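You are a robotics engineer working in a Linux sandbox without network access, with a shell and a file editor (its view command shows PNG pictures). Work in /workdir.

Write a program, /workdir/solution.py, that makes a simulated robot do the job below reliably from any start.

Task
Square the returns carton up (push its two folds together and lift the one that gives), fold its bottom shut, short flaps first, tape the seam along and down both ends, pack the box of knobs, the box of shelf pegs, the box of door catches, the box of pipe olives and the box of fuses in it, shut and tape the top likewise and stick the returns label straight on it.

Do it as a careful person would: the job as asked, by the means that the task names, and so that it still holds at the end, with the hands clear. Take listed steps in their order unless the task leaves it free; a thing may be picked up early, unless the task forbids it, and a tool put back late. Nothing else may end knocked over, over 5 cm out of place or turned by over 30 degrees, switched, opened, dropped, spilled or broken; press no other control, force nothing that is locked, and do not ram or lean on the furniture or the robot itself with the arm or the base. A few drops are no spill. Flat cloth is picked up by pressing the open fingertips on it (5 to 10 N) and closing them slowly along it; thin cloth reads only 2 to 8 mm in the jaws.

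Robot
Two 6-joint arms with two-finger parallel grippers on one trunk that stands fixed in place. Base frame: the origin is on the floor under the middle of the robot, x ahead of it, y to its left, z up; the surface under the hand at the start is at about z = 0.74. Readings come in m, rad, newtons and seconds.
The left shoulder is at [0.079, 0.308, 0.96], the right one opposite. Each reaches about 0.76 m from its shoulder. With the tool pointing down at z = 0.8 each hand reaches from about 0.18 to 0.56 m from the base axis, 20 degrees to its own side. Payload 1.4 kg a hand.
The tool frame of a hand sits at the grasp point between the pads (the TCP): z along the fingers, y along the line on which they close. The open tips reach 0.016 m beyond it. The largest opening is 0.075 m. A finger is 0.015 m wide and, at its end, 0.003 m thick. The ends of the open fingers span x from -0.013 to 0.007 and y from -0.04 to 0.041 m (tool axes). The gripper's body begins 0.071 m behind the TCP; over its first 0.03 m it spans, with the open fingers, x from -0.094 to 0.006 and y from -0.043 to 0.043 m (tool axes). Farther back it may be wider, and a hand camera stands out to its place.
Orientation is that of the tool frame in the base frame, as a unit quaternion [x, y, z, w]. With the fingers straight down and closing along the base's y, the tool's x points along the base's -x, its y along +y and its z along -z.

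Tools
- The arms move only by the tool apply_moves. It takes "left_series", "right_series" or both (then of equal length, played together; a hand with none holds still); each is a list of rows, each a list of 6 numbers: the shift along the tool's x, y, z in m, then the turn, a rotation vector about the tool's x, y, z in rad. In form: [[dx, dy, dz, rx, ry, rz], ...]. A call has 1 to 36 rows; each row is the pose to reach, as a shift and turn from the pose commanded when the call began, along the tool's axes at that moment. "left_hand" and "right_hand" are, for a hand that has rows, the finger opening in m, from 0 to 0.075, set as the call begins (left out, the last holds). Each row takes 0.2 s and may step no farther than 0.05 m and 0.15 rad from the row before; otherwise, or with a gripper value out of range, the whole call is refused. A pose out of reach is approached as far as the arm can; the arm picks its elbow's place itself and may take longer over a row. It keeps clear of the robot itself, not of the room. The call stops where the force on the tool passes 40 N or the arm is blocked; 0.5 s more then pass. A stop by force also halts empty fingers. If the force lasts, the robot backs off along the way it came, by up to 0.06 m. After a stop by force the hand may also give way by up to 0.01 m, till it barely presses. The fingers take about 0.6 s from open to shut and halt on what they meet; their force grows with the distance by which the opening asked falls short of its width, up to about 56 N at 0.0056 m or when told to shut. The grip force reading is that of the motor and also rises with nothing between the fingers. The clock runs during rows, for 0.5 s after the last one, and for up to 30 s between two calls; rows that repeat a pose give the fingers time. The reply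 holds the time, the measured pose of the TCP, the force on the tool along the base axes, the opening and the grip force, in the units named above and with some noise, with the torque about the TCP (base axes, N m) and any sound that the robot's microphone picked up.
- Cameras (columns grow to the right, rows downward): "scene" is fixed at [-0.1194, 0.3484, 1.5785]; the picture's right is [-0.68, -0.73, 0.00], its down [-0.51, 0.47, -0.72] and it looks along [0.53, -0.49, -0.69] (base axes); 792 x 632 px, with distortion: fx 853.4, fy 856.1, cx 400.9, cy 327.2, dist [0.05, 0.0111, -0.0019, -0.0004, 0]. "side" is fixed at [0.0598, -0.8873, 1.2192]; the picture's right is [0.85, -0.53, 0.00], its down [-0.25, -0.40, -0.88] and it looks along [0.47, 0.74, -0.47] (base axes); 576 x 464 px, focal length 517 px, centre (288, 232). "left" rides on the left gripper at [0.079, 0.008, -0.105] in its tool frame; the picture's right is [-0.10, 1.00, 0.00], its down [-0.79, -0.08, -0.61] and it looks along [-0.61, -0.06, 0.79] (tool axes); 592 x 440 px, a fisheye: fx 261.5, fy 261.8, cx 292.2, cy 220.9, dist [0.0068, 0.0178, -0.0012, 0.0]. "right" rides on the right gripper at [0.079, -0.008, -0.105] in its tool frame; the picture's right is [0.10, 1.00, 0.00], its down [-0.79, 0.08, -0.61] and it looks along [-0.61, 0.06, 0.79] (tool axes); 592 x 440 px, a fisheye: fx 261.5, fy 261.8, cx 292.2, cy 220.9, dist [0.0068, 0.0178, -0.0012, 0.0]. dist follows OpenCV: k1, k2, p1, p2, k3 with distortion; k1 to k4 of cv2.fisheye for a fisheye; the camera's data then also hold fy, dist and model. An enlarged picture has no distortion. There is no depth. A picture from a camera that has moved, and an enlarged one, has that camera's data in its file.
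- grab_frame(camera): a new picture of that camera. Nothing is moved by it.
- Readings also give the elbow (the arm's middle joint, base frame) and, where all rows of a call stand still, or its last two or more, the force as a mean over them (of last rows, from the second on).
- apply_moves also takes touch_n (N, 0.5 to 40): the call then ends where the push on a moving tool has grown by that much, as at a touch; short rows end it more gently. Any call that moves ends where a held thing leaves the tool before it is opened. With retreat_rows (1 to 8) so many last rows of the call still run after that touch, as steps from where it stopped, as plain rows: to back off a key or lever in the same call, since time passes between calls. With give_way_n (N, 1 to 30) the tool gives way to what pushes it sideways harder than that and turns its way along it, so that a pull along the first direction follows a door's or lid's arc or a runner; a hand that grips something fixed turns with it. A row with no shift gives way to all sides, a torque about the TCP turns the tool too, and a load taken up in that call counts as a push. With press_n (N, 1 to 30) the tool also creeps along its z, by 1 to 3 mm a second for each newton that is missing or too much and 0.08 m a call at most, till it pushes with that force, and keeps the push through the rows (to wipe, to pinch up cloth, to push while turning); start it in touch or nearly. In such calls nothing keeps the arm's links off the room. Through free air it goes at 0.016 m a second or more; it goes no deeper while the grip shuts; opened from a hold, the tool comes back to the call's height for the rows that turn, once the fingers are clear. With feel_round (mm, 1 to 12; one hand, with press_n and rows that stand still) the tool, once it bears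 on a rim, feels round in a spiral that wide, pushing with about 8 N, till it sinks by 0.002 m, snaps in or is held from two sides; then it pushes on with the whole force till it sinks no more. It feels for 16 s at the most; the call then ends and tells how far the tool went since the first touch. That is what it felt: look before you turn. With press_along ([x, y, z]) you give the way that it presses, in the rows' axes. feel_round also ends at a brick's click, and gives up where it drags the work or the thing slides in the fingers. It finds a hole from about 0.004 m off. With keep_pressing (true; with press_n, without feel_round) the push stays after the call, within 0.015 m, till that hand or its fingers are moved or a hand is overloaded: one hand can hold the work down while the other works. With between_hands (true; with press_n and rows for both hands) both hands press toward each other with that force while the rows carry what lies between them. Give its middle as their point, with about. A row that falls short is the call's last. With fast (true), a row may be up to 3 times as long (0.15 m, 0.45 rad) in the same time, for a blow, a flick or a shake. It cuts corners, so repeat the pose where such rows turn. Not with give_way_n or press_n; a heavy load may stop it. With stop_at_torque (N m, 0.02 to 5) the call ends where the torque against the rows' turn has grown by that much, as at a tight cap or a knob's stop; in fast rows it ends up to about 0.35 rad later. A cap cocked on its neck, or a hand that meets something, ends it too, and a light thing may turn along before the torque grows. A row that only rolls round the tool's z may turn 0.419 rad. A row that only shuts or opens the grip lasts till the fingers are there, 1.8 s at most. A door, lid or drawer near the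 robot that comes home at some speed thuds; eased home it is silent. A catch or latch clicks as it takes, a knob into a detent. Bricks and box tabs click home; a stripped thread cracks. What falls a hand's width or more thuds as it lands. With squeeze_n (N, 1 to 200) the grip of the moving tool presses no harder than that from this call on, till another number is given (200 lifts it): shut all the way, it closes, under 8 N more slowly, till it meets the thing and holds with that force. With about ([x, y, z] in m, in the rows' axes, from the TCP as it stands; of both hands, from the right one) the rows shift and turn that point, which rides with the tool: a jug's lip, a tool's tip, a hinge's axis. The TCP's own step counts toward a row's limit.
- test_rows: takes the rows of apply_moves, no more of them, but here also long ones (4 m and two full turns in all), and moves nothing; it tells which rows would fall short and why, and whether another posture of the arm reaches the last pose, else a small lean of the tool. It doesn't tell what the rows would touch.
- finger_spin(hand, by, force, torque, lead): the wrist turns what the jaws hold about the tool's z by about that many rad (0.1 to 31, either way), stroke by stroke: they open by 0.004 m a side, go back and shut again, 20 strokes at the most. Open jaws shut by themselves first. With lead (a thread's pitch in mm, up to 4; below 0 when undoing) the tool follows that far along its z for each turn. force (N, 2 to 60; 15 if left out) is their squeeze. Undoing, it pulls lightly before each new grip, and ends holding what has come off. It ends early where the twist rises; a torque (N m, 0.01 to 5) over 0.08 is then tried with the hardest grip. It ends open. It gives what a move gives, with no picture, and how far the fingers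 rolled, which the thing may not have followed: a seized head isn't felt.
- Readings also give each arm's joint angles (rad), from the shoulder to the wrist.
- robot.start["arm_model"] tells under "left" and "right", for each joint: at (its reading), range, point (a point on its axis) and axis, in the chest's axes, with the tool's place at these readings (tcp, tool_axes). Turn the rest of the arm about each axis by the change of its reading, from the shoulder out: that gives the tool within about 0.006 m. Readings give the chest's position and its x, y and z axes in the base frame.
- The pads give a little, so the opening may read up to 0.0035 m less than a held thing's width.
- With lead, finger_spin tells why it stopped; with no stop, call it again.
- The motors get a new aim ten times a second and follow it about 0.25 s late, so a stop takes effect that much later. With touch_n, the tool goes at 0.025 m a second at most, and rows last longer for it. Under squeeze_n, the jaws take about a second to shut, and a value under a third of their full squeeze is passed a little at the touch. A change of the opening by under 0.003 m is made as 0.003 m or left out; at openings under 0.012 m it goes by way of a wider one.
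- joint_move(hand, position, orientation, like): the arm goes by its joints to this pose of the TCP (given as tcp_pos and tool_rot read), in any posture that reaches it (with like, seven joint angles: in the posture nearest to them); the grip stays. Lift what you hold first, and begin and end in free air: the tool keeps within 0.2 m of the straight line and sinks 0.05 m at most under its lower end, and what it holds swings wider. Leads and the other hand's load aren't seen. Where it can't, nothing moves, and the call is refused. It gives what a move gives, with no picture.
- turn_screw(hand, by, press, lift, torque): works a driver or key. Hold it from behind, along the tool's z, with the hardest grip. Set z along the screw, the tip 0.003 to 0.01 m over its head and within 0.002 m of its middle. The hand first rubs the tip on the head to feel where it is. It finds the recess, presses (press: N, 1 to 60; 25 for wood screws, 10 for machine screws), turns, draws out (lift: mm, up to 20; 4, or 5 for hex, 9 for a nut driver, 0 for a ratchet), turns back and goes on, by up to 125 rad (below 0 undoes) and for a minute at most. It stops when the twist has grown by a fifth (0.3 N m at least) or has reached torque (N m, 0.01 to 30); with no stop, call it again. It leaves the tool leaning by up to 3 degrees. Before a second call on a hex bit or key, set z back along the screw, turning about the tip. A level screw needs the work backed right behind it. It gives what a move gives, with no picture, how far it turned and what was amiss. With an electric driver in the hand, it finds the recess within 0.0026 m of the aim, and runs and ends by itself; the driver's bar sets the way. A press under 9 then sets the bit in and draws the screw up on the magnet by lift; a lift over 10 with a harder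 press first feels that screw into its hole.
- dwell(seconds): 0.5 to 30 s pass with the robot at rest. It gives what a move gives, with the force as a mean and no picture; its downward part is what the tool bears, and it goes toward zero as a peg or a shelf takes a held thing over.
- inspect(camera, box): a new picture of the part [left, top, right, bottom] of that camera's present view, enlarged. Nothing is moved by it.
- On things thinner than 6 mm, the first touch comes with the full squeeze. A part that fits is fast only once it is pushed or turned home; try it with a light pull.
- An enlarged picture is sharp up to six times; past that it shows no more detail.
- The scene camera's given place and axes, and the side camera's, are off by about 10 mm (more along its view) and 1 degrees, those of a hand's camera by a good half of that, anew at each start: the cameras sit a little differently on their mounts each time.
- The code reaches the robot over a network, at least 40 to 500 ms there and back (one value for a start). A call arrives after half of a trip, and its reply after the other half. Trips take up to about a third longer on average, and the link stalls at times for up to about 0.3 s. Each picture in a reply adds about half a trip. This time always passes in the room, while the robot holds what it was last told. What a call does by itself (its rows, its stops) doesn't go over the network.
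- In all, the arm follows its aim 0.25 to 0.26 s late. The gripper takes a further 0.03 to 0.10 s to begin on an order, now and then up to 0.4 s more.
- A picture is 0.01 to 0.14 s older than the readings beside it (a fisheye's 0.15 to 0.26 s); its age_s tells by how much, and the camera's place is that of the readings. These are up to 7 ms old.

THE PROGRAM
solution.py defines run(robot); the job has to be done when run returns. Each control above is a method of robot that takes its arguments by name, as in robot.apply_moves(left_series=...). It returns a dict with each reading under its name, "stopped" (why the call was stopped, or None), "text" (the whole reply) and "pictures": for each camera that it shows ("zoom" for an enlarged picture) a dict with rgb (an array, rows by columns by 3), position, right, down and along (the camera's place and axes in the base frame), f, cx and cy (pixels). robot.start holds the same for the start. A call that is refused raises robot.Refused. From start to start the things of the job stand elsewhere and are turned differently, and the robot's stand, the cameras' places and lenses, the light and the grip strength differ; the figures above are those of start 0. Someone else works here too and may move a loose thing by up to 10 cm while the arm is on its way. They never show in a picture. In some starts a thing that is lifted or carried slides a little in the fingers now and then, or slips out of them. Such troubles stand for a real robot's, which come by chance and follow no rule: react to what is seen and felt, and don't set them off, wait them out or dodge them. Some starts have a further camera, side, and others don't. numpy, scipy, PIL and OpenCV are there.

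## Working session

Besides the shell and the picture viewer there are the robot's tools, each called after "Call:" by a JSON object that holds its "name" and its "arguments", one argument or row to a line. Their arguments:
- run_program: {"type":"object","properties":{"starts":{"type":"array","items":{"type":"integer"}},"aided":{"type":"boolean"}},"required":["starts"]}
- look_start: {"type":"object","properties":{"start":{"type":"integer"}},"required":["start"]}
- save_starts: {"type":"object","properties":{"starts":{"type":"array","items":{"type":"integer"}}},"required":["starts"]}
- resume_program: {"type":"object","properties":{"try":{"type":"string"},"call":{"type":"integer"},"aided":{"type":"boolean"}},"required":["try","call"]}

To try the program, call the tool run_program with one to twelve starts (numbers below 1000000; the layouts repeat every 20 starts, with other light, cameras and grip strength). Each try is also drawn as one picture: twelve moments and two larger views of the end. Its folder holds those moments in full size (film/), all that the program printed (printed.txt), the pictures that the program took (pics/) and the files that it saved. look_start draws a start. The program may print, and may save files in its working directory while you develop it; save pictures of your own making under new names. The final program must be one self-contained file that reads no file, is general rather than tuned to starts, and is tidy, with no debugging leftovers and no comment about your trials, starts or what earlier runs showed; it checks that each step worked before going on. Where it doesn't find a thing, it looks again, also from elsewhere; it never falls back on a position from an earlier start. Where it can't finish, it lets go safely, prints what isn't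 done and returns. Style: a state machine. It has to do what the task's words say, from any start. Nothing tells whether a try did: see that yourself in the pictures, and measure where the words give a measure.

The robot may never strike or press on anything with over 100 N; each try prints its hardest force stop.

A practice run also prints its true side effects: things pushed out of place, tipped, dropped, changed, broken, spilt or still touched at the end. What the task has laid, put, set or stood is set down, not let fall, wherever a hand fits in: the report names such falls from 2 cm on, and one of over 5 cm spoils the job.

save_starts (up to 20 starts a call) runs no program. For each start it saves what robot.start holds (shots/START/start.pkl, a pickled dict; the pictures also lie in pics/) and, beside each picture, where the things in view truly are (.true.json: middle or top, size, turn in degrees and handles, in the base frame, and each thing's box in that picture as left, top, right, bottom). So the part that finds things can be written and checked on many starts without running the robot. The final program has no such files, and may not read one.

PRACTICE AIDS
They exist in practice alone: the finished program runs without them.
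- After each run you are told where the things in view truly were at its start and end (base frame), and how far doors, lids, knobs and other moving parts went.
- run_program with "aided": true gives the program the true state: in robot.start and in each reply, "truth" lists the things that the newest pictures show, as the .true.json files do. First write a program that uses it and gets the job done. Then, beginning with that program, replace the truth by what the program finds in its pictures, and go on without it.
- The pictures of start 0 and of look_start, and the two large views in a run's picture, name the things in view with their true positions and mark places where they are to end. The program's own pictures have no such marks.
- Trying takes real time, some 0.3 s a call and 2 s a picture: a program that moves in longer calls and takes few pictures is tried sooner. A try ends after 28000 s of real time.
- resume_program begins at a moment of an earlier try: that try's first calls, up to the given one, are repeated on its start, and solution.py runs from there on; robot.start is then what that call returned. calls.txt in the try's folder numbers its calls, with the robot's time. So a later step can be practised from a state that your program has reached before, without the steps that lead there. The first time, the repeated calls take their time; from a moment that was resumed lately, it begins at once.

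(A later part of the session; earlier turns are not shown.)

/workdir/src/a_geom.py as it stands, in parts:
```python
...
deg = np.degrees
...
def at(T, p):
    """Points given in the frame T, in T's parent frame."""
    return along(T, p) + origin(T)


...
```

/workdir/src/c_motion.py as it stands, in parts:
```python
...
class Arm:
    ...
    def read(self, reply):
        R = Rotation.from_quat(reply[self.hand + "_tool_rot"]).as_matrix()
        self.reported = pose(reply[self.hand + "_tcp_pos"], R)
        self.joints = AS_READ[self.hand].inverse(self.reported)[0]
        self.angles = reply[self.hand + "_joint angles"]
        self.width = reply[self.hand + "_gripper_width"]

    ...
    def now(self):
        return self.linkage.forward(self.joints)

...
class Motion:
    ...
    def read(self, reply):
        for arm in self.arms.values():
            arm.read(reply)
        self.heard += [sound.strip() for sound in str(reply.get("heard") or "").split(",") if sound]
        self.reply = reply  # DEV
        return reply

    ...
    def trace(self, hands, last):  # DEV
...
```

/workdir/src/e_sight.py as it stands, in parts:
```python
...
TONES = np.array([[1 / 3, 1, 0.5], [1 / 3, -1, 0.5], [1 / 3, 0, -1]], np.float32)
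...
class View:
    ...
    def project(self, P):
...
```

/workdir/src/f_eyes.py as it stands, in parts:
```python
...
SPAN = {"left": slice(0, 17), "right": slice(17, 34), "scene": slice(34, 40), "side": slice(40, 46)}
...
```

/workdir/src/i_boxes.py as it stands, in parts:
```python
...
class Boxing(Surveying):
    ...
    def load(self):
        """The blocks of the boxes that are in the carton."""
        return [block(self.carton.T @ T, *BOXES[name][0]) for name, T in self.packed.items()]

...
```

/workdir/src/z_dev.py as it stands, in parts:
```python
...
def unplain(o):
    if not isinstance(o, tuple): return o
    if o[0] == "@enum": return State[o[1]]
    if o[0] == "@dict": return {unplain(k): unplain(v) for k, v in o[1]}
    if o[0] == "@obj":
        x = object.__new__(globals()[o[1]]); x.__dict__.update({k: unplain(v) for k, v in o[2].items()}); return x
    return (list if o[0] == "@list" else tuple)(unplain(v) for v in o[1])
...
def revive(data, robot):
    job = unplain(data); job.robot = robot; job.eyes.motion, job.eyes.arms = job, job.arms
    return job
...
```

Call:
{"name": "run_program", "arguments": {
  "starts": [5,13,27,10],
  "aided": true
}}

```text
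start 5: the program ran to its end; ended at 90 s after 61 calls; force stops 0; side effects: rt olives was dropped, not set down; box of pipe olives was let fall 8 cm into its place; picture: runs/051_start5/film.png
truly, at the start (base frame, m): returns carton middle [0.425, -0.195, 0.742], turned -90.0 degrees; box of knobs middle [0.269, 0.078, 0.758], turned -95.0 degrees; returns carton inside top [0.38, -0.195, 0.828], turned -90.0 degrees; box of shelf pegs middle [0.381, 0.075, 0.755], turned -163.0 degrees; box of door catches middle [0.388, 0.18, 0.757], turned 10.0 degrees; box of pipe olives middle [0.635, -0.014, 0.756], turned 130.0 degrees; box of fuses middle [0.55, -0.007, 0.754], turned 2.0 degrees; returns label middle [0.53, 0.105, 0.815], turned -90.0 degrees; returns carton left bottom flap middle [0.335, -0.16, 0.749], turned to 0.0 degrees (shut 90.0, open 0.0); returns carton front bottom flap middle [0.331, -0.195, 0.742], turned to 0.0 degrees (shut 90.0, open 0.0); returns carton left wall middle [0.425, -0.16, 0.749], turned to 2.0 degrees (shut 90.0, open 0.0); returns carton back bottom flap middle [0.331, -0.365, 0.752], turned to 0.0 degrees (shut 90.0, open 0.0); returns carton right bottom flap middle [0.335, -0.4, 0.745], turned to -0.0 degrees (shut 90.0, open 0.0); returns carton back wall middle [0.425, -0.365, 0.752], turned to 178.0 degrees (shut 90.0, open 0.0); returns carton left top flap middle [0.515, -0.16, 0.749], turned to 0.0 degrees (shut 90.0, open 0.0); returns carton front top flap middle [0.519, -0.195, 0.742], turned to 0.0 degrees (shut 90.0, open 0.0)
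truly, at the end (base frame, m): returns carton middle [0.425, -0.195, 0.742], turned -90.0 degrees; box of knobs middle [0.269, 0.078, 0.758], turned -95.0 degrees; returns carton inside top [0.38, -0.195, 0.828], turned -90.0 degrees; box of shelf pegs middle [0.381, 0.075, 0.755], turned -163.0 degrees; box of door catches middle [0.388, 0.18, 0.757], turned 10.0 degrees; box of pipe olives middle [0.68, 0.011, 0.756], turned 127.0 degrees; box of fuses middle [0.549, -0.007, 0.754], turned 2.0 degrees; returns label middle [0.53, 0.105, 0.815], turned -90.0 degrees; returns carton back wall middle [0.425, -0.365, 0.752], turned to 178.0 degrees (shut 90.0, open 0.0); returns carton right wall middle [0.425, -0.4, 0.745], turned to 2.0 degrees (shut 90.0, open 0.0); returns carton back bottom flap middle [0.331, -0.365, 0.752], turned to 0.0 degrees (shut 90.0, open 0.0); returns carton back top flap middle [0.519, -0.365, 0.752], turned to 0.0 degrees (shut 90.0, open 0.0); returns carton right bottom flap middle [0.335, -0.4, 0.745], turned to -0.0 degrees (shut 90.0, open 0.0); returns carton right top flap middle [0.515, -0.4, 0.745], turned to -0.0 degrees (shut 90.0, open 0.0); returns carton front bottom flap middle [0.331, -0.195, 0.742], turned to 0.0 degrees (shut 90.0, open 0.0); returns carton left wall middle [0.425, -0.16, 0.749], turned to 2.0 degrees (shut 90.0, open 0.0)
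truly, parts that move: returns carton left bottom flap turns from 90 (shut) to 0 (open) degrees: 0 at the start, 0 to 0 on the way, 0 at the end; returns carton front bottom flap turns from 90 (shut) to 0 (open) degrees: 0 at the start, 0 to 0 on the way, 0 at the end; returns carton left wall turns from 90 (shut) to 0 (open) degrees: 2 at the start, 2 to 2 on the way, 2 at the end; returns carton back bottom flap turns from 90 (shut) to 0 (open) degrees: 0 at the start, 0 to 0 on the way, 0 at the end; returns carton right bottom flap turns from 90 (shut) to 0 (open) degrees: -0 at the start, -0 to -0 on the way, -0 at the end; returns carton back wall turns from 90 (shut) to 0 (open) degrees: 178 at the start, 178 to 178 on the way, 178 at the end; returns carton left top flap turns from 90 (shut) to 0 (open) degrees: 0 at the start, 0 to 0 on the way, 0 at the end; returns carton front top flap turns from 90 (shut) to 0 (open) degrees: 0 at the start, 0 to 0 on the way, 0 at the end
While trying to make room for the carton: stopped in row 6 (right hand): the held thing left the tool.
While trying to make room for the carton: right hand out of reach, approached as far as the arm can.
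Not done: make room for the carton; square the carton up; stand it on end; fold the bottom's short flaps; fold the bottom's long flaps; tape the bottom; turn the carton over; pack the boxes; fold the top's short flaps; fold the top's long flaps; tape the top; put the tape gun back; stick the label on.

start 13: the program ran to its end; ended at 140 s after 101 calls; force stops 0; side effects: none; picture: runs/051_start13/film.png
truly, at the start (base frame, m): returns carton middle [0.362, -0.171, 0.742], turned -79.0 degrees; box of knobs middle [0.525, 0.057, 0.758], turned -89.0 degrees; returns carton inside top [0.318, -0.18, 0.828], turned -79.0 degrees; box of shelf pegs middle [0.335, 0.051, 0.755], turned 55.0 degrees; box of door catches middle [0.417, 0.268, 0.757], turned 106.0 degrees; box of pipe olives middle [0.443, 0.054, 0.756], turned -95.0 degrees; box of fuses middle [0.616, 0.065, 0.754], turned -147.0 degrees; returns label middle [0.536, 0.209, 0.815], turned -112.0 degrees; returns carton left bottom flap middle [0.267, -0.154, 0.749], turned to 0.0 degrees (shut 90.0, open 0.0); returns carton left wall middle [0.355, -0.136, 0.749], turned to 2.0 degrees (shut 90.0, open 0.0); returns carton front bottom flap middle [0.27, -0.189, 0.742], turned to 0.0 degrees (shut 90.0, open 0.0); returns carton left top flap middle [0.443, -0.118, 0.749], turned to 0.0 degrees (shut 90.0, open 0.0); returns carton front top flap middle [0.454, -0.152, 0.742], turned to 0.0 degrees (shut 90.0, open 0.0); returns carton back bottom flap middle [0.304, -0.356, 0.752], turned to 0.0 degrees (shut 90.0, open 0.0); returns carton back wall middle [0.396, -0.337, 0.752], turned to 178.0 degrees (shut 90.0, open 0.0); returns carton right bottom flap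 middle [0.314, -0.389, 0.745], turned to -0.0 degrees (shut 90.0, open 0.0)
truly, at the end (base frame, m): returns carton middle [0.341, -0.081, 0.742], turned -84.0 degrees; box of knobs middle [0.525, 0.057, 0.758], turned -89.0 degrees; returns carton inside top [0.297, -0.086, 0.828], turned -84.0 degrees; box of shelf pegs middle [0.333, 0.079, 0.755], turned 45.0 degrees; box of door catches middle [0.417, 0.268, 0.757], turned 106.0 degrees; box of pipe olives middle [0.414, 0.121, 0.756], turned -61.0 degrees; box of fuses middle [0.291, 0.159, 0.754], turned 90.0 degrees; returns label middle [0.536, 0.209, 0.815], turned -112.0 degrees; returns carton back bottom flap middle [0.267, -0.26, 0.752], turned to 0.0 degrees (shut 90.0, open 0.0); returns carton right bottom flap middle [0.275, -0.294, 0.745], turned to -0.0 degrees (shut 90.0, open 0.0); returns carton back wall middle [0.36, -0.25, 0.752], turned to 178.0 degrees (shut 90.0, open 0.0); returns carton right wall middle [0.364, -0.285, 0.745], turned to 2.0 degrees (shut 90.0, open 0.0); returns carton left bottom flap middle [0.248, -0.056, 0.749], turned to 0.0 degrees (shut 90.0, open 0.0); returns carton left wall middle [0.338, -0.046, 0.749], turned to 2.0 degrees (shut 90.0, open 0.0); returns carton back top flap middle [0.453, -0.239, 0.752], turned to 0.0 degrees (shut 90.0, open 0.0); returns carton front bottom flap middle [0.248, -0.091, 0.742], turned to 0.0 degrees (shut 90.0, open 0.0)
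truly, parts that move: returns carton left bottom flap turns from 90 (shut) to 0 (open) degrees: 0 at the start, 0 to 0 on the way, 0 at the end; returns carton left wall turns from 90 (shut) to 0 (open) degrees: 2 at the start, 2 to 2 on the way, 2 at the end; returns carton front bottom flap turns from 90 (shut) to 0 (open) degrees: 0 at the start, 0 to 0 on the way, 0 at the end; returns carton left top flap turns from 90 (shut) to 0 (open) degrees: 0 at the start, 0 to 0 on the way, 0 at the end; returns carton front top flap turns from 90 (shut) to 0 (open) degrees: 0 at the start, 0 to 0 on the way, 0 at the end; returns carton back bottom flap turns from 90 (shut) to 0 (open) degrees: 0 at the start, 0 to 0 on the way, 0 at the end; returns carton back wall turns from 90 (shut) to 0 (open) degrees: 178 at the start, 178 to 178 on the way, 178 at the end; returns carton right bottom flap turns from 90 (shut) to 0 (open) degrees: -0 at the start, -0 to -0 on the way, -0 at the end
While trying to square the carton up: the carton isn't square.
While trying to square the carton up: the arms can't square the carton.
Not done: square the carton up; stand it on end; fold the bottom's short flaps; fold the bottom's long flaps; tape the bottom; turn the carton over; pack the boxes; fold the top's short flaps; fold the top's long flaps; tape the top; put the tape gun back; stick the label on.

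start 27: the program ran to its end; ended at 183 s after 120 calls; force stops 1, the hardest at 40 N; side effects: none; picture: runs/051_start27/film.png
truly, at the start (base frame, m): returns carton middle [0.409, -0.207, 0.742], turned -64.0 degrees; box of knobs middle [0.349, 0.018, 0.758], turned 63.0 degrees; returns carton inside top [0.369, -0.227, 0.828], turned -64.0 degrees; box of shelf pegs middle [0.474, 0.02, 0.755], turned -82.0 degrees; box of door catches middle [0.501, 0.134, 0.757], turned 139.0 degrees; box of pipe olives middle [0.366, 0.197, 0.756], turned -174.0 degrees; box of fuses middle [0.621, -0.036, 0.754], turned -92.0 degrees; returns label middle [0.636, 0.101, 0.815], turned -70.0 degrees; returns carton left bottom flap middle [0.313, -0.215, 0.749], turned to 0.0 degrees (shut 90.0, open 0.0); returns carton front bottom flap middle [0.325, -0.248, 0.742], turned to 0.0 degrees (shut 90.0, open 0.0); returns carton left wall middle [0.394, -0.176, 0.749], turned to 2.0 degrees (shut 90.0, open 0.0); returns carton left top flap middle [0.475, -0.137, 0.749], turned to 0.0 degrees (shut 90.0, open 0.0); returns carton front top flap middle [0.494, -0.167, 0.742], turned to 0.0 degrees (shut 90.0, open 0.0); returns carton back bottom flap middle [0.398, -0.401, 0.752], turned to 0.0 degrees (shut 90.0, open 0.0); returns carton back wall middle [0.482, -0.361, 0.752], turned to 178.0 degrees (shut 90.0, open 0.0); returns carton right bottom flap middle [0.416, -0.431, 0.745], turned to -0.0 degrees (shut 90.0, open 0.0)
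truly, at the end (base frame, m): returns carton middle [0.41, -0.21, 0.742], turned -65.0 degrees; box of knobs middle [0.349, 0.055, 0.758], turned 29.0 degrees; returns carton inside top [0.37, -0.229, 0.829], turned -65.0 degrees; box of shelf pegs middle [0.302, -0.459, 0.755], turned 90.0 degrees; box of door catches middle [0.501, 0.134, 0.757], turned 139.0 degrees; box of pipe olives middle [0.366, 0.197, 0.756], turned -174.0 degrees; box of fuses middle [0.32, -0.583, 0.754], turned -148.0 degrees; returns label middle [0.636, 0.101, 0.815], turned -70.0 degrees; returns carton back bottom flap middle [0.397, -0.404, 0.752], turned to 0.0 degrees (shut 90.0, open 0.0); returns carton back wall middle [0.482, -0.364, 0.752], turned to 178.0 degrees (shut 90.0, open 0.0); returns carton right bottom flap middle [0.415, -0.434, 0.745], turned to -0.0 degrees (shut 90.0, open 0.0); returns carton right wall middle [0.497, -0.396, 0.745], turned to 2.0 degrees (shut 90.0, open 0.0); returns carton front bottom flap middle [0.325, -0.25, 0.742], turned to -0.0 degrees (shut 90.0, open 0.0); returns carton back top flap middle [0.567, -0.324, 0.752], turned to 0.0 degrees (shut 90.0, open 0.0); returns carton right top flap middle [0.578, -0.358, 0.745], turned to -0.0 degrees (shut 90.0, open 0.0); returns carton left bottom flap middle [0.314, -0.216, 0.749], turned to 0.0 degrees (shut 90.0, open 0.0)
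truly, parts that move: returns carton left bottom flap turns from 90 (shut) to 0 (open) degrees: 0 at the start, 0 to 0 on the way, 0 at the end; returns carton front bottom flap turns from 90 (shut) to 0 (open) degrees: 0 at the start, 0 to 0 on the way, -0 at the end; returns carton left wall turns from 90 (shut) to 0 (open) degrees: 2 at the start, 2 to 2 on the way, 2 at the end; returns carton left top flap turns from 90 (shut) to 0 (open) degrees: 0 at the start, 0 to 0 on the way, 0 at the end; returns carton front top flap turns from 90 (shut) to 0 (open) degrees: 0 at the start, 0 to 0 on the way, 0 at the end; returns carton back bottom flap turns from 90 (shut) to 0 (open) degrees: 0 at the start, 0 to 0 on the way, 0 at the end; returns carton back wall turns from 90 (shut) to 0 (open) degrees: 178 at the start, 178 to 178 on the way, 178 at the end; returns carton right bottom flap turns from 90 (shut) to 0 (open) degrees: -0 at the start, -0 to -0 on the way, -0 at the end
While trying to make room for the carton: stopped in row 6 (right hand): the force on the tool passed its limit at 40 N (the readings are from after the stop).
While trying to square the carton up: stopped in row 10 (left hand): the arm was blocked (hand on something outside).
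While trying to square the carton up: stopped in row 10 (left hand): the arm was blocked (hand on something outside).
Not done: square the carton up; stand it on end; fold the bottom's short flaps; fold the bottom's long flaps; tape the bottom; turn the carton over; pack the boxes; fold the top's short flaps; fold the top's long flaps; tape the top; put the tape gun back; stick the label on.

start 10: the program ran to its end; ended at 499 s after 360 calls; force stops 0; side effects: none; picture: runs/051_start10/film.png
truly, at the start (base frame, m): returns carton middle [0.425, -0.195, 0.742], turned -90.0 degrees; box of knobs middle [0.285, 0.142, 0.758], turned -66.0 degrees; returns carton inside top [0.38, -0.195, 0.828], turned -90.0 degrees; box of shelf pegs middle [0.41, 0.079, 0.755], turned -4.0 degrees; box of door catches middle [0.398, 0.206, 0.757], turned 108.0 degrees; box of pipe olives middle [0.445, -0.005, 0.756], turned -5.0 degrees; box of fuses middle [0.608, -0.047, 0.754], turned 23.0 degrees; returns label middle [0.53, 0.105, 0.815], turned -90.0 degrees; returns carton front bottom flap middle [0.331, -0.195, 0.742], turned to 0.0 degrees (shut 90.0, open 0.0); returns carton left bottom flap middle [0.335, -0.16, 0.749], turned to 0.0 degrees (shut 90.0, open 0.0); returns carton left wall middle [0.425, -0.16, 0.749], turned to 2.0 degrees (shut 90.0, open 0.0); returns carton back bottom flap middle [0.331, -0.365, 0.752], turned to 0.0 degrees (shut 90.0, open 0.0); returns carton back wall middle [0.425, -0.365, 0.752], turned to 178.0 degrees (shut 90.0, open 0.0); returns carton right bottom flap middle [0.335, -0.4, 0.745], turned to -0.0 degrees (shut 90.0, open 0.0); returns carton front top flap middle [0.519, -0.195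, 0.742], turned to 0.0 degrees (shut 90.0, open 0.0); returns carton left top flap middle [0.515, -0.16, 0.749], turned to 0.0 degrees (shut 90.0, open 0.0)
truly, at the end (base frame, m): returns carton middle [0.314, -0.198, 0.876], turned -58.0 degrees; box of knobs middle [0.285, 0.142, 0.758], turned -66.0 degrees; returns carton inside top [0.388, -0.153, 0.921], turned -58.0 degrees; box of shelf pegs middle [0.41, 0.079, 0.755], turned -4.0 degrees; box of door catches middle [0.398, 0.206, 0.757], turned 108.0 degrees; box of pipe olives middle [0.322, 0.03, 0.756], turned -61.0 degrees; box of fuses middle [0.631, -0.105, 0.754], turned -30.0 degrees; returns label middle [0.53, 0.105, 0.815], turned -90.0 degrees; returns carton left bottom flap middle [0.347, -0.089, 0.923], turned to 90.7 degrees (shut 90.0, open 0.0); returns carton front bottom flap middle [0.35, -0.176, 0.927], turned to 90.3 degrees (shut 90.0, open 0.0); returns carton back bottom flap middle [0.428, -0.136, 0.927], turned to 90.3 degrees (shut 90.0, open 0.0); returns carton right bottom flap middle [0.432, -0.222, 0.92], turned to 93.9 degrees (shut 90.0, open 0.0); returns carton left wall middle [0.325, -0.052, 0.876], turned to 87.8 degrees (shut 90.0, open 0.0); returns carton back wall middle [0.465, -0.113, 0.876], turned to 92.2 degrees (shut 90.0, open 0.0); returns carton right wall middle [0.453, -0.259, 0.876], turned to 87.8 degrees (shut 90.0, open 0.0); returns carton left top flap middle [0.325, -0.052, 0.787], turned to -0.0 degrees (shut 90.0, open 0.0)
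truly, parts that move: returns carton front bottom flap turns from 90 (shut) to 0 (open) degrees: 0 at the start, -6.1 to 90.3 on the way, 90.3 at the end; returns carton left bottom flap turns from 90 (shut) to 0 (open) degrees: 0 at the start, -0.4 to 146.9 on the way, 90.7 at the end; returns carton left wall turns from 90 (shut) to 0 (open) degrees: 2 at the start, 2 to 135 on the way, 87.8 at the end; returns carton back bottom flap turns from 90 (shut) to 0 (open) degrees: 0 at the start, -5.2 to 90.3 on the way, 90.3 at the end; returns carton back wall turns from 90 (shut) to 0 (open) degrees: 178 at the start, 45 to 178 on the way, 92.2 at the end; returns carton right bottom flap turns from 90 (shut) to 0 (open) degrees: -0 at the start, -0.4 to 157.9 on the way, 93.9 at the end; returns carton front top flap turns from 90 (shut) to 0 (open) degrees: 0 at the start, -0.3 to 2.8 on the way, 2.8 at the end; returns carton left top flap turns from 90 (shut) to 0 (open) degrees: 0 at the start, 0 to 0 on the way, -0 at the end
While trying to tape the bottom: right hand out of reach, approached as far as the arm can.
While backing off: right hand out of reach, approached as far as the arm can.
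While trying to tape the bottom: right hand out of reach, approached as far as the arm can.
Not done: tape the bottom; turn the carton over; pack the boxes; fold the top's short flaps; fold the top's long flaps; tape the top; put the tape gun back; stick the label on.
```

```bash
cd /workdir; cat > tv.sh <<'E'
#!/bin/bash
# tv.sh RUN START PATTERN [before] [after] [nth] : trace lines round a pattern
f=$(ls -d /workdir/runs/${1}*_start$2)/trace.txt
n=$(grep -n -- "$3" $f | sed -n "${6:-1}p" | cut -d: -f1); sed -n "$((n-${4:-10}>0?n-${4:-10}:1)),$((n+${5:-5}))p" $f | grep -v "plan get" | sed 's/^ *//' | cut -c1-${W:-190}
E
chmod +x tv.sh; ./tv.sh 051 5 "=== CLEAR" 0 45
```

```text
=== CLEAR call 32 t=39.6 real 126
site [ 0.39 -0.15  0.74] -57.0 0.0
site [ 0.448 -0.155  0.74 ] -54.0 0.0
shuttle pipe olives by right lean 37 skew 12 to [0.265 0.18  0.756] 180.0
[33] t=56.4 r p=[609,-24,834] e=[-2,4,1] a=0 F=[-6,-3,0] w=75
see confirm pipe olives [36] sc+si+ri share 0.99 n 83 0.97/1.00/1.00 p [ 0.633 -0.006  0.757] yaw 129.7 TRUE [0.635, -0.014, 0.756] 130.0 0
[37] t=59.5 r p=[648,-3,791] e=[18,5,24] a=5 F=[-8,-6,14] w=74
[38] t=60.8 r p=[646,-3,788] e=[16,5,21] a=5 F=[-18,-9,21] w=75
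[39] t=62.5 r p=[632,-10,762] e=[2,-2,-4] a=2 F=[-33,-16,10] w=75
[40] t=65.2 r p=[641,-7,775] e=[11,1,8] a=4 F=[4,2,2] w=64/10
[41] t=68.3 r p=[655,-16,903] e=[34,4,89] a=17 F=[3,1,0] w=34 | stopped: stopped in row 6 (right hand): the held thing left the tool; the commanded pose is now the measured one
!!! TROUBLE CLEAR stopped in row 6 (right hand): the held thing left the tool
[42] t=69.7 l p=[409,165,958] e=[0,2,0] a=0 F=[1,-1,0] w=75 r p=[657,-13,909] e=[3,3,6] a=1 F=[3,1,0] w=14
[43] t=71.0 l p=[409,165,958] e=[0,2,0] a=0 F=[1,-1,1] w=75
see find pipe olives [47] sc+si+le+ri share 0.69 n 68 0.36/0.85/0.85 p [0.674 0.012 0.755] yaw 129.5 TRUE [0.68, 0.011, 0.756] 127.0 0
[48] t=76.0 l p=[325,-72,1002] e=[1,1,-1] a=0 F=[1,1,0] w=75 r p=[401,-345,914] e=[-1,1,-3] a=0 F=[2,0,0] w=0
see watch [52] sc+si+le+ri share 0.98 n 668 0.97/1.00/0.96/0.99 p [ 0.414 -0.279  0.747] wall [ 0.414 -0.194  0.742] yaw -90.0 up 0.00 corner 2 flaps [0, 0, -1, -1] TRUE [0.425, -0.195, 0.74
=== CLEAR call 52 t=76.0 real 200
site [ 0.39 -0.15  0.74] -57.0 0.0
site [ 0.448 -0.155  0.74 ] -54.0 0.0
shuttle pipe olives by right lean 50 skew 0 to [ 0.645 -0.36   0.756] 30.0
[53] t=82.0 r p=[640,-39,840] e=[-4,-27,6] a=2 F=[-5,-3,1] w=75 | right hand out of reach, approached as far as the arm can: row 11 (row 11: the arm would meet the other arm; short by 0.027 
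!!! TROUBLE CLEAR right hand out of reach, approached as far as the arm can
[55] t=83.9 l p=[326,-73,1002] e=[2,0,-1] a=0 F=[-1,2,-1] w=75 r p=[640,-40,841] e=[0,0,0] a=0 F=[0,0,0] w=75
[56] t=85.2 l p=[326,-73,1002] e=[2,0,-1] a=0 F=[-1,2,-1] w=75 r p=[640,-40,841] e=[0,0,0] a=0 F=[0,2,-1] w=75
[57] t=88.2 l p=[326,-74,1002] e=[3,0,-1] a=1 F=[-2,2,-1] w=75 r p=[404,-346,915] e=[1,1,-2] a=1 F=[2,0,0] w=75
see watch [61] sc+si+le+ri share 0.97 n 663 0.97/1.00/0.92/0.99 p [ 0.414 -0.279  0.747] wall [ 0.414 -0.194  0.742] yaw -90.0 up 0.00 corner 2 flaps [0, 0, -1, -1] TRUE [0.425, -0.195, 0.74
```

```bash
cd /workdir && ls runs/051_start5/ runs/051_start5/see | head -60; ls runs/051_start5/pics | tail -12; ls tmp/*.py | tr '\n' ' '
```

```text
runs/051_start5/:
calls.txt
cp_0000_SURVEY.pkl
cp_0032_CLEAR.pkl
cp_0052_CLEAR.pkl
film
film.png
pics
printed.txt
see
solution.py
trace.txt

runs/051_start5/see:
0001_000_flat.jpg
0001_000_flat.pkl
0004_002_learn.jpg
0004_002_learn.pkl
0005_004_learn.jpg
0005_004_learn.pkl
0009_006_learn.jpg
0009_006_learn.pkl
0010_008_learn.jpg
0010_008_learn.pkl
0013_010_learn.jpg
0013_010_learn.pkl
0014_012_learn.jpg
0014_012_learn.pkl
0017_014_learn.jpg
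0017_014_learn.pkl
0018_016_learn.jpg
0018_016_learn.pkl
0022_018_learn.jpg
0022_018_learn.pkl
0023_020_learn.jpg
0023_020_learn.pkl
0026_022_learn.jpg
0026_022_learn.pkl
0026_024_learn.jpg
0026_024_learn.pkl
0028_026_learn.jpg
0028_026_learn.pkl
0028_028_learn.jpg
0028_028_learn.pkl
0028_030_locate_tape_gun.jpg
0028_031_locate_knobs.jpg
0028_032_locate_shelf_pegs.jpg
0028_033_locate_door_catches.jpg
0028_034_locate_pipe_olives.jpg
0028_035_locate_fuses.jpg
0028_036_locate_label.jpg
0032_037_find_fuses.jpg
0032_037_find_fuses.pkl
0036_039_confirm_pipe_olives.jpg
0036_039_confirm_pipe_olives.pkl
0047_041_find_pipe_olives.jpg
0047_041_find_pipe_olives.pkl
0052_043_watch.jpg
0052_043_watch.pkl
0061_045_watch.jpg
061_left.json
061_left.png
062_right.json
062_right.png
070_zoom.json
070_zoom.png
071_zoom.json
071_zoom.png
072_left.json
072_left.png
073_right.json
073_right.png
tmp/c1.py tmp/c2.py tmp/c3.py tmp/c4.py tmp/coll.py tmp/d1.py tmp/dbg.py tmp/dev_a.py tmp/e1.py tmp/f1.py tmp/fake.py tmp/g.py tmp/lay.py tmp/mkguns.py tmp/o.py tmp/pk.py tmp/pl.py tmp/s1.py tmp/sites.py tmp/sites2.py tmp/t1.py tmp/t2.py tmp/t3.py tmp/v0.py tmp/v1.py tmp/v2.py tmp/v3.py tmp/w.py tmp/x1.py 
```

```bash
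cd /workdir && cat > rv.py <<'E'
"""review helpers: from rv import *; job,views,fit=see('051',5,'0036')"""
import sys,os,glob,pickle
sys.path.insert(0,'/workdir')
exec(''.join(open(f).read() for f in sorted(glob.glob('/workdir/src/*.py'))))
def note(*a): print(*a)
class R0:
    Refused=Exception
def rundir(run,start): return glob.glob(f'/workdir/runs/{run}*_start{start}')[0]
def see(run,start,call,k=0):
    f=sorted(glob.glob(f'{rundir(run,start)}/see/{int(call):04d}_*.pkl'))[k]
    d=pickle.load(open(f,'rb'));job=revive(d['job'],R0());views=unplain(d['views'])
    for v,im in zip(views,d['images']):
        v.rgb=cv2.imdecode(im,1);v.tone=np.log(cv2.GaussianBlur(v.rgb.astype(np.float32),(0,0),0.7)+8)@TONES
    return job,views,unplain(d['fit'])
def cp(run,start,call): return revive(pickle.load(open(glob.glob(f'{rundir(run,start)}/cp_{int(call):04d}_*')[0],'rb'))['job'],R0())
def tile(ims,cols,w=520,out='/workdir/tmp/a.png'):
    ims=[cv2.resize(i,(w,int(w*ims[0].shape[0]/ims[0].shape[1])),interpolation=cv2.INTER_AREA if i.shape[1]>w else cv2.INTER_CUBIC) for i in ims]
    ims+=[0*ims[0]]*(-len(ims)%cols)
    cv2.imwrite(out,np.vstack([np.hstack(ims[i:i+cols]) for i in range(0,len(ims),cols)])[:,:,::-1])
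def mark(im,uv,c=(0,255,0),s=1,o=(0,0),r=2):
    for p in np.reshape(uv,(-1,2)): cv2.circle(im,tuple((((p-o+0.5)*s-0.5)*16).astype(int).tolist()),int(16*r),c,-1,cv2.LINE_AA,4)
E
cat > tmp/t1.py <<'E'
from rv import *
ims=[]
for st,call in ((5,36),(13,None),(27,None),(10,None)):
    call=call or int(os.path.basename([f for f in sorted(glob.glob(rundir('051',st)+'/see/*confirm*.pkl'))][0])[:4])
    j,V,f=see('051',st,call);v=V[-1];arm=j.arms[v.camera]
    print(st,v.camera,arm.width,j.eyes.errors[SPAN[v.camera]][11:].round(4),np.sqrt(np.diag(j.eyes.cov))[SPAN[v.camera]][11:].round(4),deg(j.eyes.errors[SPAN[v.camera]][5:11]).round(1))
    tips=np.array([(x,s*arm.width/2,z) for s in (1,-1) for x,z in ((0.002,0.016),(-0.002,0.016),(0.002,0),(0.002,-0.016))])
    s=2;o=(110,170);im=cv2.resize(v.rgb[170:440,110:480],None,fx=s,fy=s,interpolation=cv2.INTER_CUBIC)
    mark(im,v.project(at(arm.now,tips)),(0,255,0),s,o)
    T=v.T;v.T=arm.now@v.mounted;mark(im,v.project(at(arm.now,tips)),(255,0,255),s,o,1.5)
    ims.append(im)
tile(ims,2,740)
E
PYTHONPATH=. python3 tmp/t1.py
```

```text
Traceback (most recent call last):
  File "/workdir/tmp/t1.py", line 1, in <module>
    from rv import *
  File "/workdir/rv.py", line 4, in <module>
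    exec(''.join(open(f).read() for f in sorted(glob.glob('/workdir/src/*.py'))))
    ~~~~^^^^^^^^^^^^^^^^^^^^^^^^^^^^^^^^^^^^^^^^^^^^^^^^^^^^^^^^^^^^^^^^^^^^^^^^^
  File "<string>", line 9, in <module>
ModuleNotFoundError: No module named 'cv2'
```

View /workdir/tmp/a.png

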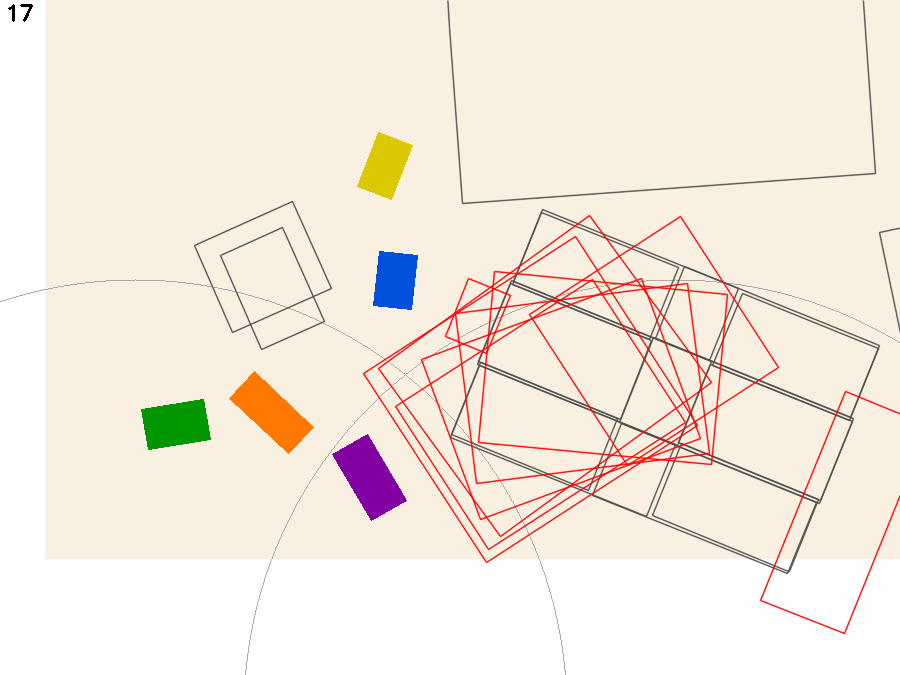

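```bash
cd /workdir && echo $PYTHONPATH; printf '#!/bin/bash\nPYTHONPATH=$PYTHONPATH:/workdir OMP_NUM_THREADS=1 python3 "$@"\n' > py; chmod +x py; ./py tmp/t1.py
```

```text
5 right 0.0749 [-0.0078  0.0003 -0.0005  0.0006  0.0038 -0.0008] [0.0012 0.0018 0.0032 0.0031 0.0034 0.0097] [ 0.   0.   0.3  3.9  0.1 -2.2]
13 left 0.068 [-0.0028 -0.0027 -0.0063  0.0021 -0.0005  0.0003] [0.0014 0.0017 0.0031 0.0031 0.0032 0.0097] [ 0.2 -0.   0.1 -1.2  1.6 -1.6]
27 left 0.071 [ 0.0016  0.004  -0.0075 -0.0064  0.0026 -0.002 ] [0.0019 0.0018 0.0029 0.0032 0.0042 0.0097] [ 0.1  0.5 -0.   1.9 -1.5 -2. ]
10 left 0.0679 [-0.0032  0.0068 -0.0058  0.0005 -0.0041 -0.0038] [0.0014 0.0018 0.0029 0.0033 0.003  0.0097] [ 0.4  0.8  0.3  1.8  0.2 -2.8]
```

View /workdir/tmp/a.png

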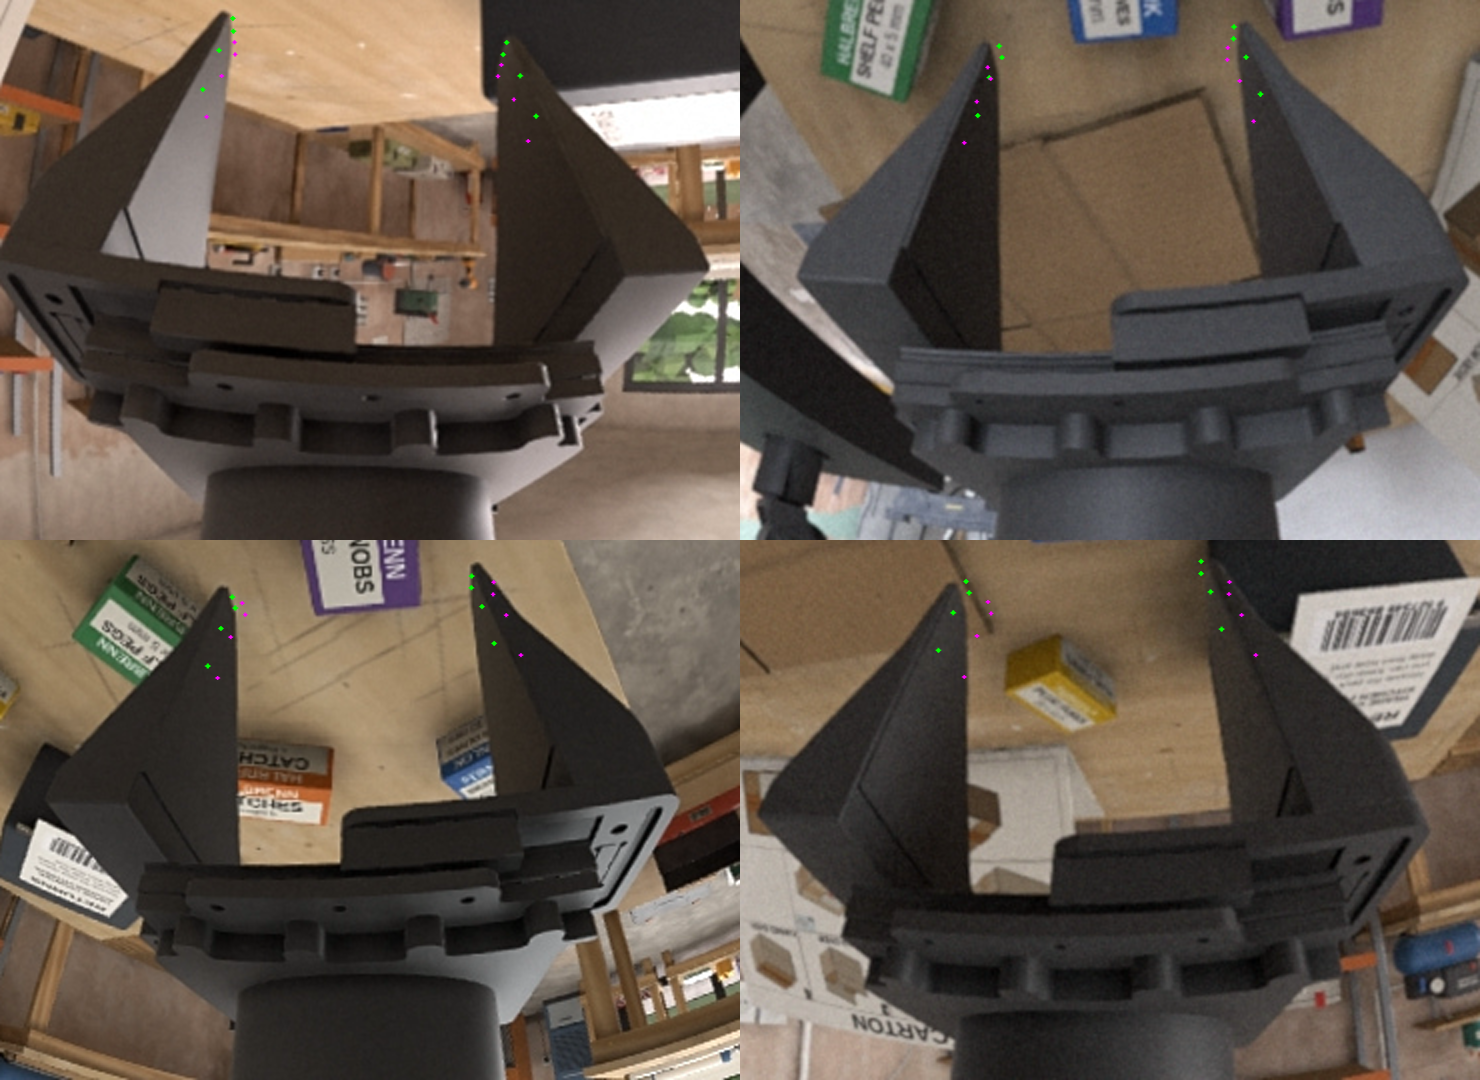

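```bash
cd /workdir && W=260 ./tv.sh 051 5 "TROUBLE" 1 0 2; ./tv.sh 051 13 "=== SQUARE" 0 32; echo; ./tv.sh 051 27 "TROUBLE" 9 3;  ./tv.sh 051 27 "=== SQUARE" 0 20
```

```text
[53] t=82.0 r p=[640,-39,840] e=[-4,-27,6] a=2 F=[-5,-3,1] w=75 | right hand out of reach, approached as far as the arm can: row 11 (row 11: the arm would meet the other arm; short by 0.027 m and 0.052 rad)
!!! TROUBLE CLEAR right hand out of reach, approached as far as the arm can
=== SQUARE call 62 t=86.8 real 227
plan square the carton: 0.0212 (84 of 108)
squaring 0.02 [25] [0.1] [0.1] [0.] 0.014 0.049
[63] t=92.0 l p=[326,-14,824] e=[0,0,0] a=0 F=[-2,1,1] w=0 r p=[410,-477,818] e=[0,0,0] a=0 F=[0,-1,1] w=0
[64] t=93.2 l p=[322,-29,810] e=[0,-1,2] a=0 F=[0,0,0] w=0 r p=[412,-472,807] e=[-1,0,0] a=0 F=[0,-1,1] w=0
see watch [68] sc+si+le+ri share 0.97 n 526 0.96/0.97/0.98/0.99 p [ 0.369 -0.254  0.746] wall [ 0.352 -0.171  0.741] yaw -78.5 up 0.00 corner 2 flaps [0, 0, -1, -1] TRUE [0.362, -0.171, 0.74
[69] t=95.6 l p=[319,-28,763] e=[-3,2,-1] a=0 F=[0,1,1] w=0 r p=[413,-474,764] e=[0,0,1] a=0 F=[0,0,1] w=0
[70] t=96.6 l p=[320,-27,760] e=[-2,2,-3] a=0 F=[-1,1,2] w=0
[71] t=97.6 l p=[322,-29,762] e=[0,1,-1] a=0 F=[-1,0,-1] w=0
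[72] t=98.4 l p=[324,-34,757] e=[2,-1,1] a=0 F=[-1,1,2] w=0 r p=[412,-470,756] e=[0,-1,0] a=0 F=[0,0,1] w=0
[73] t=99.8 l p=[324,-46,756] e=[0,-3,-2] a=0 F=[-1,4,2] w=0 r p=[405,-456,756] e=[-5,4,-3] a=1 F=[4,-4,-1] w=0
[74] t=102.2 l p=[351,-117,808] e=[27,-74,50] a=19 F=[0,0,-1] w=0 r p=[360,-379,762] e=[-50,81,4] a=21 F=[-2,0,0] w=0
[75] t=105.6 l p=[336,-69,776] e=[12,-28,19] a=7 F=[1,-1,-1] w=0 r p=[380,-379,850] e=[-22,35,-11] a=10 F=[0,0,0] w=0
[76] t=109.0 l p=[330,-64,769] e=[2,-6,5] a=2 F=[-2,2,1] w=0 r p=[372,-263,888] e=[-3,15,-14] a=5 F=[-1,-2,-1] w=0
[77] t=111.6 l p=[310,32,909] e=[1,-1,0] a=0 F=[1,-1,0] w=0
[78] t=117.7 r p=[358,-183,839] e=[-1,17,-17] a=5 F=[-1,-1,0] w=0
[79] t=123.5 r p=[385,-334,907] e=[-1,0,-1] a=0 F=[0,1,0] w=0
[80] t=124.7 r p=[392,-362,958] e=[0,1,0] a=0 F=[2,0,-1] w=0
[81] t=127.0 l p=[286,10,970] e=[0,0,0] a=0 F=[0,0,-1] w=0 r p=[324,-259,998] e=[1,-1,0] a=1 F=[2,0,0] w=0
see watch [85] sc+si+le+ri share 0.31 n 702 0.27/0.38/0.12/0.42 p [ 0.35  -0.227  0.827] wall [ 0.351 -0.237  0.741] yaw -82.9 up 0.00 corner 97 flaps [-1, -2, 0, 1] TRUE [0.341, -0.081, 0.7
see seek [87] sc+si+le+ri share 0.93 n 404 0.83/0.97/0.92/0.96 p [ 0.34  -0.164  0.747] wall [ 0.331 -0.08   0.742] yaw -83.9 up 0.00 corner 2 flaps [3, 0, 0, 9] TRUE [0.341, -0.081, 0.742] 
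!!! TROUBLE SQUARE the carton isn't square
[88] t=132.3 l p=[285,9,972] e=[-1,-1,1] a=0 F=[0,0,-1] w=0 r p=[322,-259,996] e=[-1,0,-1] a=0 F=[-1,0,-1] w=0
[89] t=133.5 l p=[285,9,972] e=[-1,-1,1] a=0 F=[0,-1,-1] w=0
[90] t=134.8 l p=[257,60,990] e=[-2,0,-1] a=0 F=[-1,0,-1] w=0 r p=[271,-254,983] e=[0,-1,-1] a=0 F=[1,-1,1] w=0
see watch [94] sc+si+le+ri share 0.96 n 584 0.87/1.00/0.96/0.99 p [ 0.341 -0.165  0.746] wall [ 0.331 -0.08   0.741] yaw -83.7 up 0.00 corner 2 flaps [4, 0, -1, 1] TRUE [0.341, -0.081, 0.742
=== SQUARE call 94 t=134.8 real 355
plan square the carton: -0.0038 (0 of 108)
!!! TROUBLE SQUARE the arms can't square the carton
[95] t=136.8 l p=[256,59,991] e=[-1,0,1] a=0 F=[2,-1,0] w=0 r p=[271,-255,982] e=[0,0,0] a=0 F=[1,0,1] w=0
[96] t=138.0 l p=[256,60,991] e=[-1,0,1] a=0 F=[1,0,0] w=0
[97] t=139.1 l p=[257,60,990] e=[-2,0,1] a=0 F=[-1,0,1] w=0 r p=[271,-254,982] e=[-1,0,-1] a=0 F=[1,-1,1] w=0
see watch [101] sc+si+le+ri share 0.94 n 591 0.83/0.98/0.98/0.97 p [ 0.341 -0.165  0.745] wall [ 0.332 -0.08   0.741] yaw -83.7 up 0.00 corner 2 flaps [5, 0, -1, 0] TRUE [0.341, -0.081, 0.74

[51] t=87.3 r p=[302,-460,763] e=[-3,0,-1] a=1 F=[0,1,0] w=44/15
[52] t=88.7 r p=[302,-460,763] e=[-3,0,-2] a=0 F=[-1,0,1] w=71
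[53] t=90.4 r p=[305,-451,836] e=[0,0,-1] a=0 F=[-1,1,-1] w=71
see confirm shelf pegs [55] sc+ri share 0.79 n 75 0.62/0.97 p [ 0.301 -0.458  0.754] yaw -89.7 TRUE [0.302, -0.459, 0.755] 90.0 0
shuttle fuses by right lean 44 skew -12 to [ 0.325 -0.58   0.754] 30.0
[56] t=96.3 r p=[609,-82,829] e=[0,0,0] a=0 F=[-5,-1,0] w=66
[57] t=97.5 r p=[610,-51,829] e=[-1,0,2] a=0 F=[-6,-2,0] w=66
see confirm fuses [59] sc+ri share 0.75 n 64 0.65/0.92 p [ 0.624 -0.024  0.755] yaw 87.5 TRUE [0.621, -0.036, 0.754] -92.0 0
[60] t=100.3 r p=[611,-40,763] e=[-9,-14,2] a=3 F=[2,1,0] w=65 | stopped: stopped in row 6 (right hand): the force on the tool passed its limit at 40 N (the readings are from after the stop)
!!! TROUBLE CLEAR stopped in row 6 (right hand): the force on the tool passed its limit at 40 N (the readings are from after the stop)
[61] t=101.3 l p=[243,-47,899] e=[-2,2,-4] a=1 F=[2,-1,0] w=71 r p=[614,-39,772] e=[3,1,9] a=1 F=[0,-1,0] w=66
[62] t=102.7 l p=[243,-47,899] e=[-2,2,-4] a=1 F=[1,0,0] w=71 r p=[614,-39,772] e=[3,1,9] a=1 F=[0,0,0] w=66
[63] t=104.0 r p=[607,-72,808] e=[1,1,0] a=0 F=[1,0,-1] w=66
=== SQUARE call 82 t=133.1 real 356
plan square the carton: 0.0206 (86 of 108)
squaring 0.02 [25] [0.1] [0.25] [0.] 0.035 0.033
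[83] t=138.1 l p=[346,-71,805] e=[3,4,-3] a=1 F=[-2,2,1] w=17 r p=[539,-482,807] e=[-1,1,-1] a=0 F=[-3,2,0] w=12
see watch [86] sc+le+ri share 0.98 n 388 0.97/0.99/1.00 p [ 0.445 -0.28   0.747] wall [ 0.408 -0.204  0.741] yaw -64.2 up 0.00 corner 2 flaps [0, 0, -1, 0] TRUE [0.409, -0.207, 0.742] yaw -6
[87] t=140.9 l p=[344,-68,760] e=[0,6,-3] a=1 F=[0,-1,1] w=0 r p=[539,-480,764] e=[-1,3,2] a=1 F=[-2,1,0] w=0
[88] t=142.0 l p=[347,-74,761] e=[3,0,-2] a=0 F=[-1,2,0] w=0 r p=[540,-481,759] e=[-1,2,-3] a=0 F=[-3,2,0] w=0
[89] t=143.2 l p=[344,-73,761] e=[0,1,-2] a=0 F=[1,-1,-1] w=0 r p=[540,-482,760] e=[-1,1,-3] a=0 F=[2,0,0] w=0
[90] t=144.2 l p=[347,-79,756] e=[1,-1,0] a=0 F=[-1,1,1] w=0 r p=[540,-479,757] e=[1,0,2] a=0 F=[0,0,2] w=0
[91] t=145.8 l p=[351,-89,755] e=[1,-2,-3] a=1 F=[-2,4,2] w=0 r p=[535,-470,757] e=[1,1,-1] a=1 F=[4,-5,1] w=0
[92] t=149.1 l p=[351,-88,755] e=[1,-1,-3] a=1 F=[-1,0,-1] w=0 r p=[541,-471,758] e=[6,-1,-1] a=2 F=[-1,0,0] w=0 | stopped: stopped in row 10 (left hand): the arm was blocked (hand on someth
!!! TROUBLE SQUARE stopped in row 10 (left hand): the arm was blocked (hand on something outside)
[94] t=151.0 l p=[353,-89,756] e=[2,-1,0] a=1 F=[0,-1,0] w=0 r p=[540,-472,758] e=[0,0,0] a=0 F=[-2,1,0] w=0
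[95] t=152.3 l p=[353,-89,756] e=[1,-1,0] a=1 F=[1,0,1] w=0
[96] t=153.7 l p=[345,-78,815] e=[1,0,0] a=1 F=[2,-2,0] w=0
[97] t=155.3 r p=[531,-476,814] e=[-2,-1,-4] a=1 F=[0,-1,-1] w=0
[98] t=157.7 l p=[363,-56,991] e=[-1,0,1] a=1 F=[-1,0,-1] w=0 r p=[408,-362,905] e=[-2,1,-2] a=1 F=[2,-1,-1] w=0
see watch [101] sc+le+ri share 0.96 n 427 1.00/0.92/0.97 p [ 0.446 -0.283  0.747] wall [ 0.409 -0.206  0.742] yaw -64.4 up 0.00 corner 2 flaps [2, 0, 0, 6] TRUE [0.41, -0.21, 0.742] yaw -65.
=== SQUARE call 101 t=157.7 real 418
plan square the carton: 0.0206 (79 of 108)
squaring 0.02 [25] [0.1] [0.25] [0.] 0.037 0.033
```

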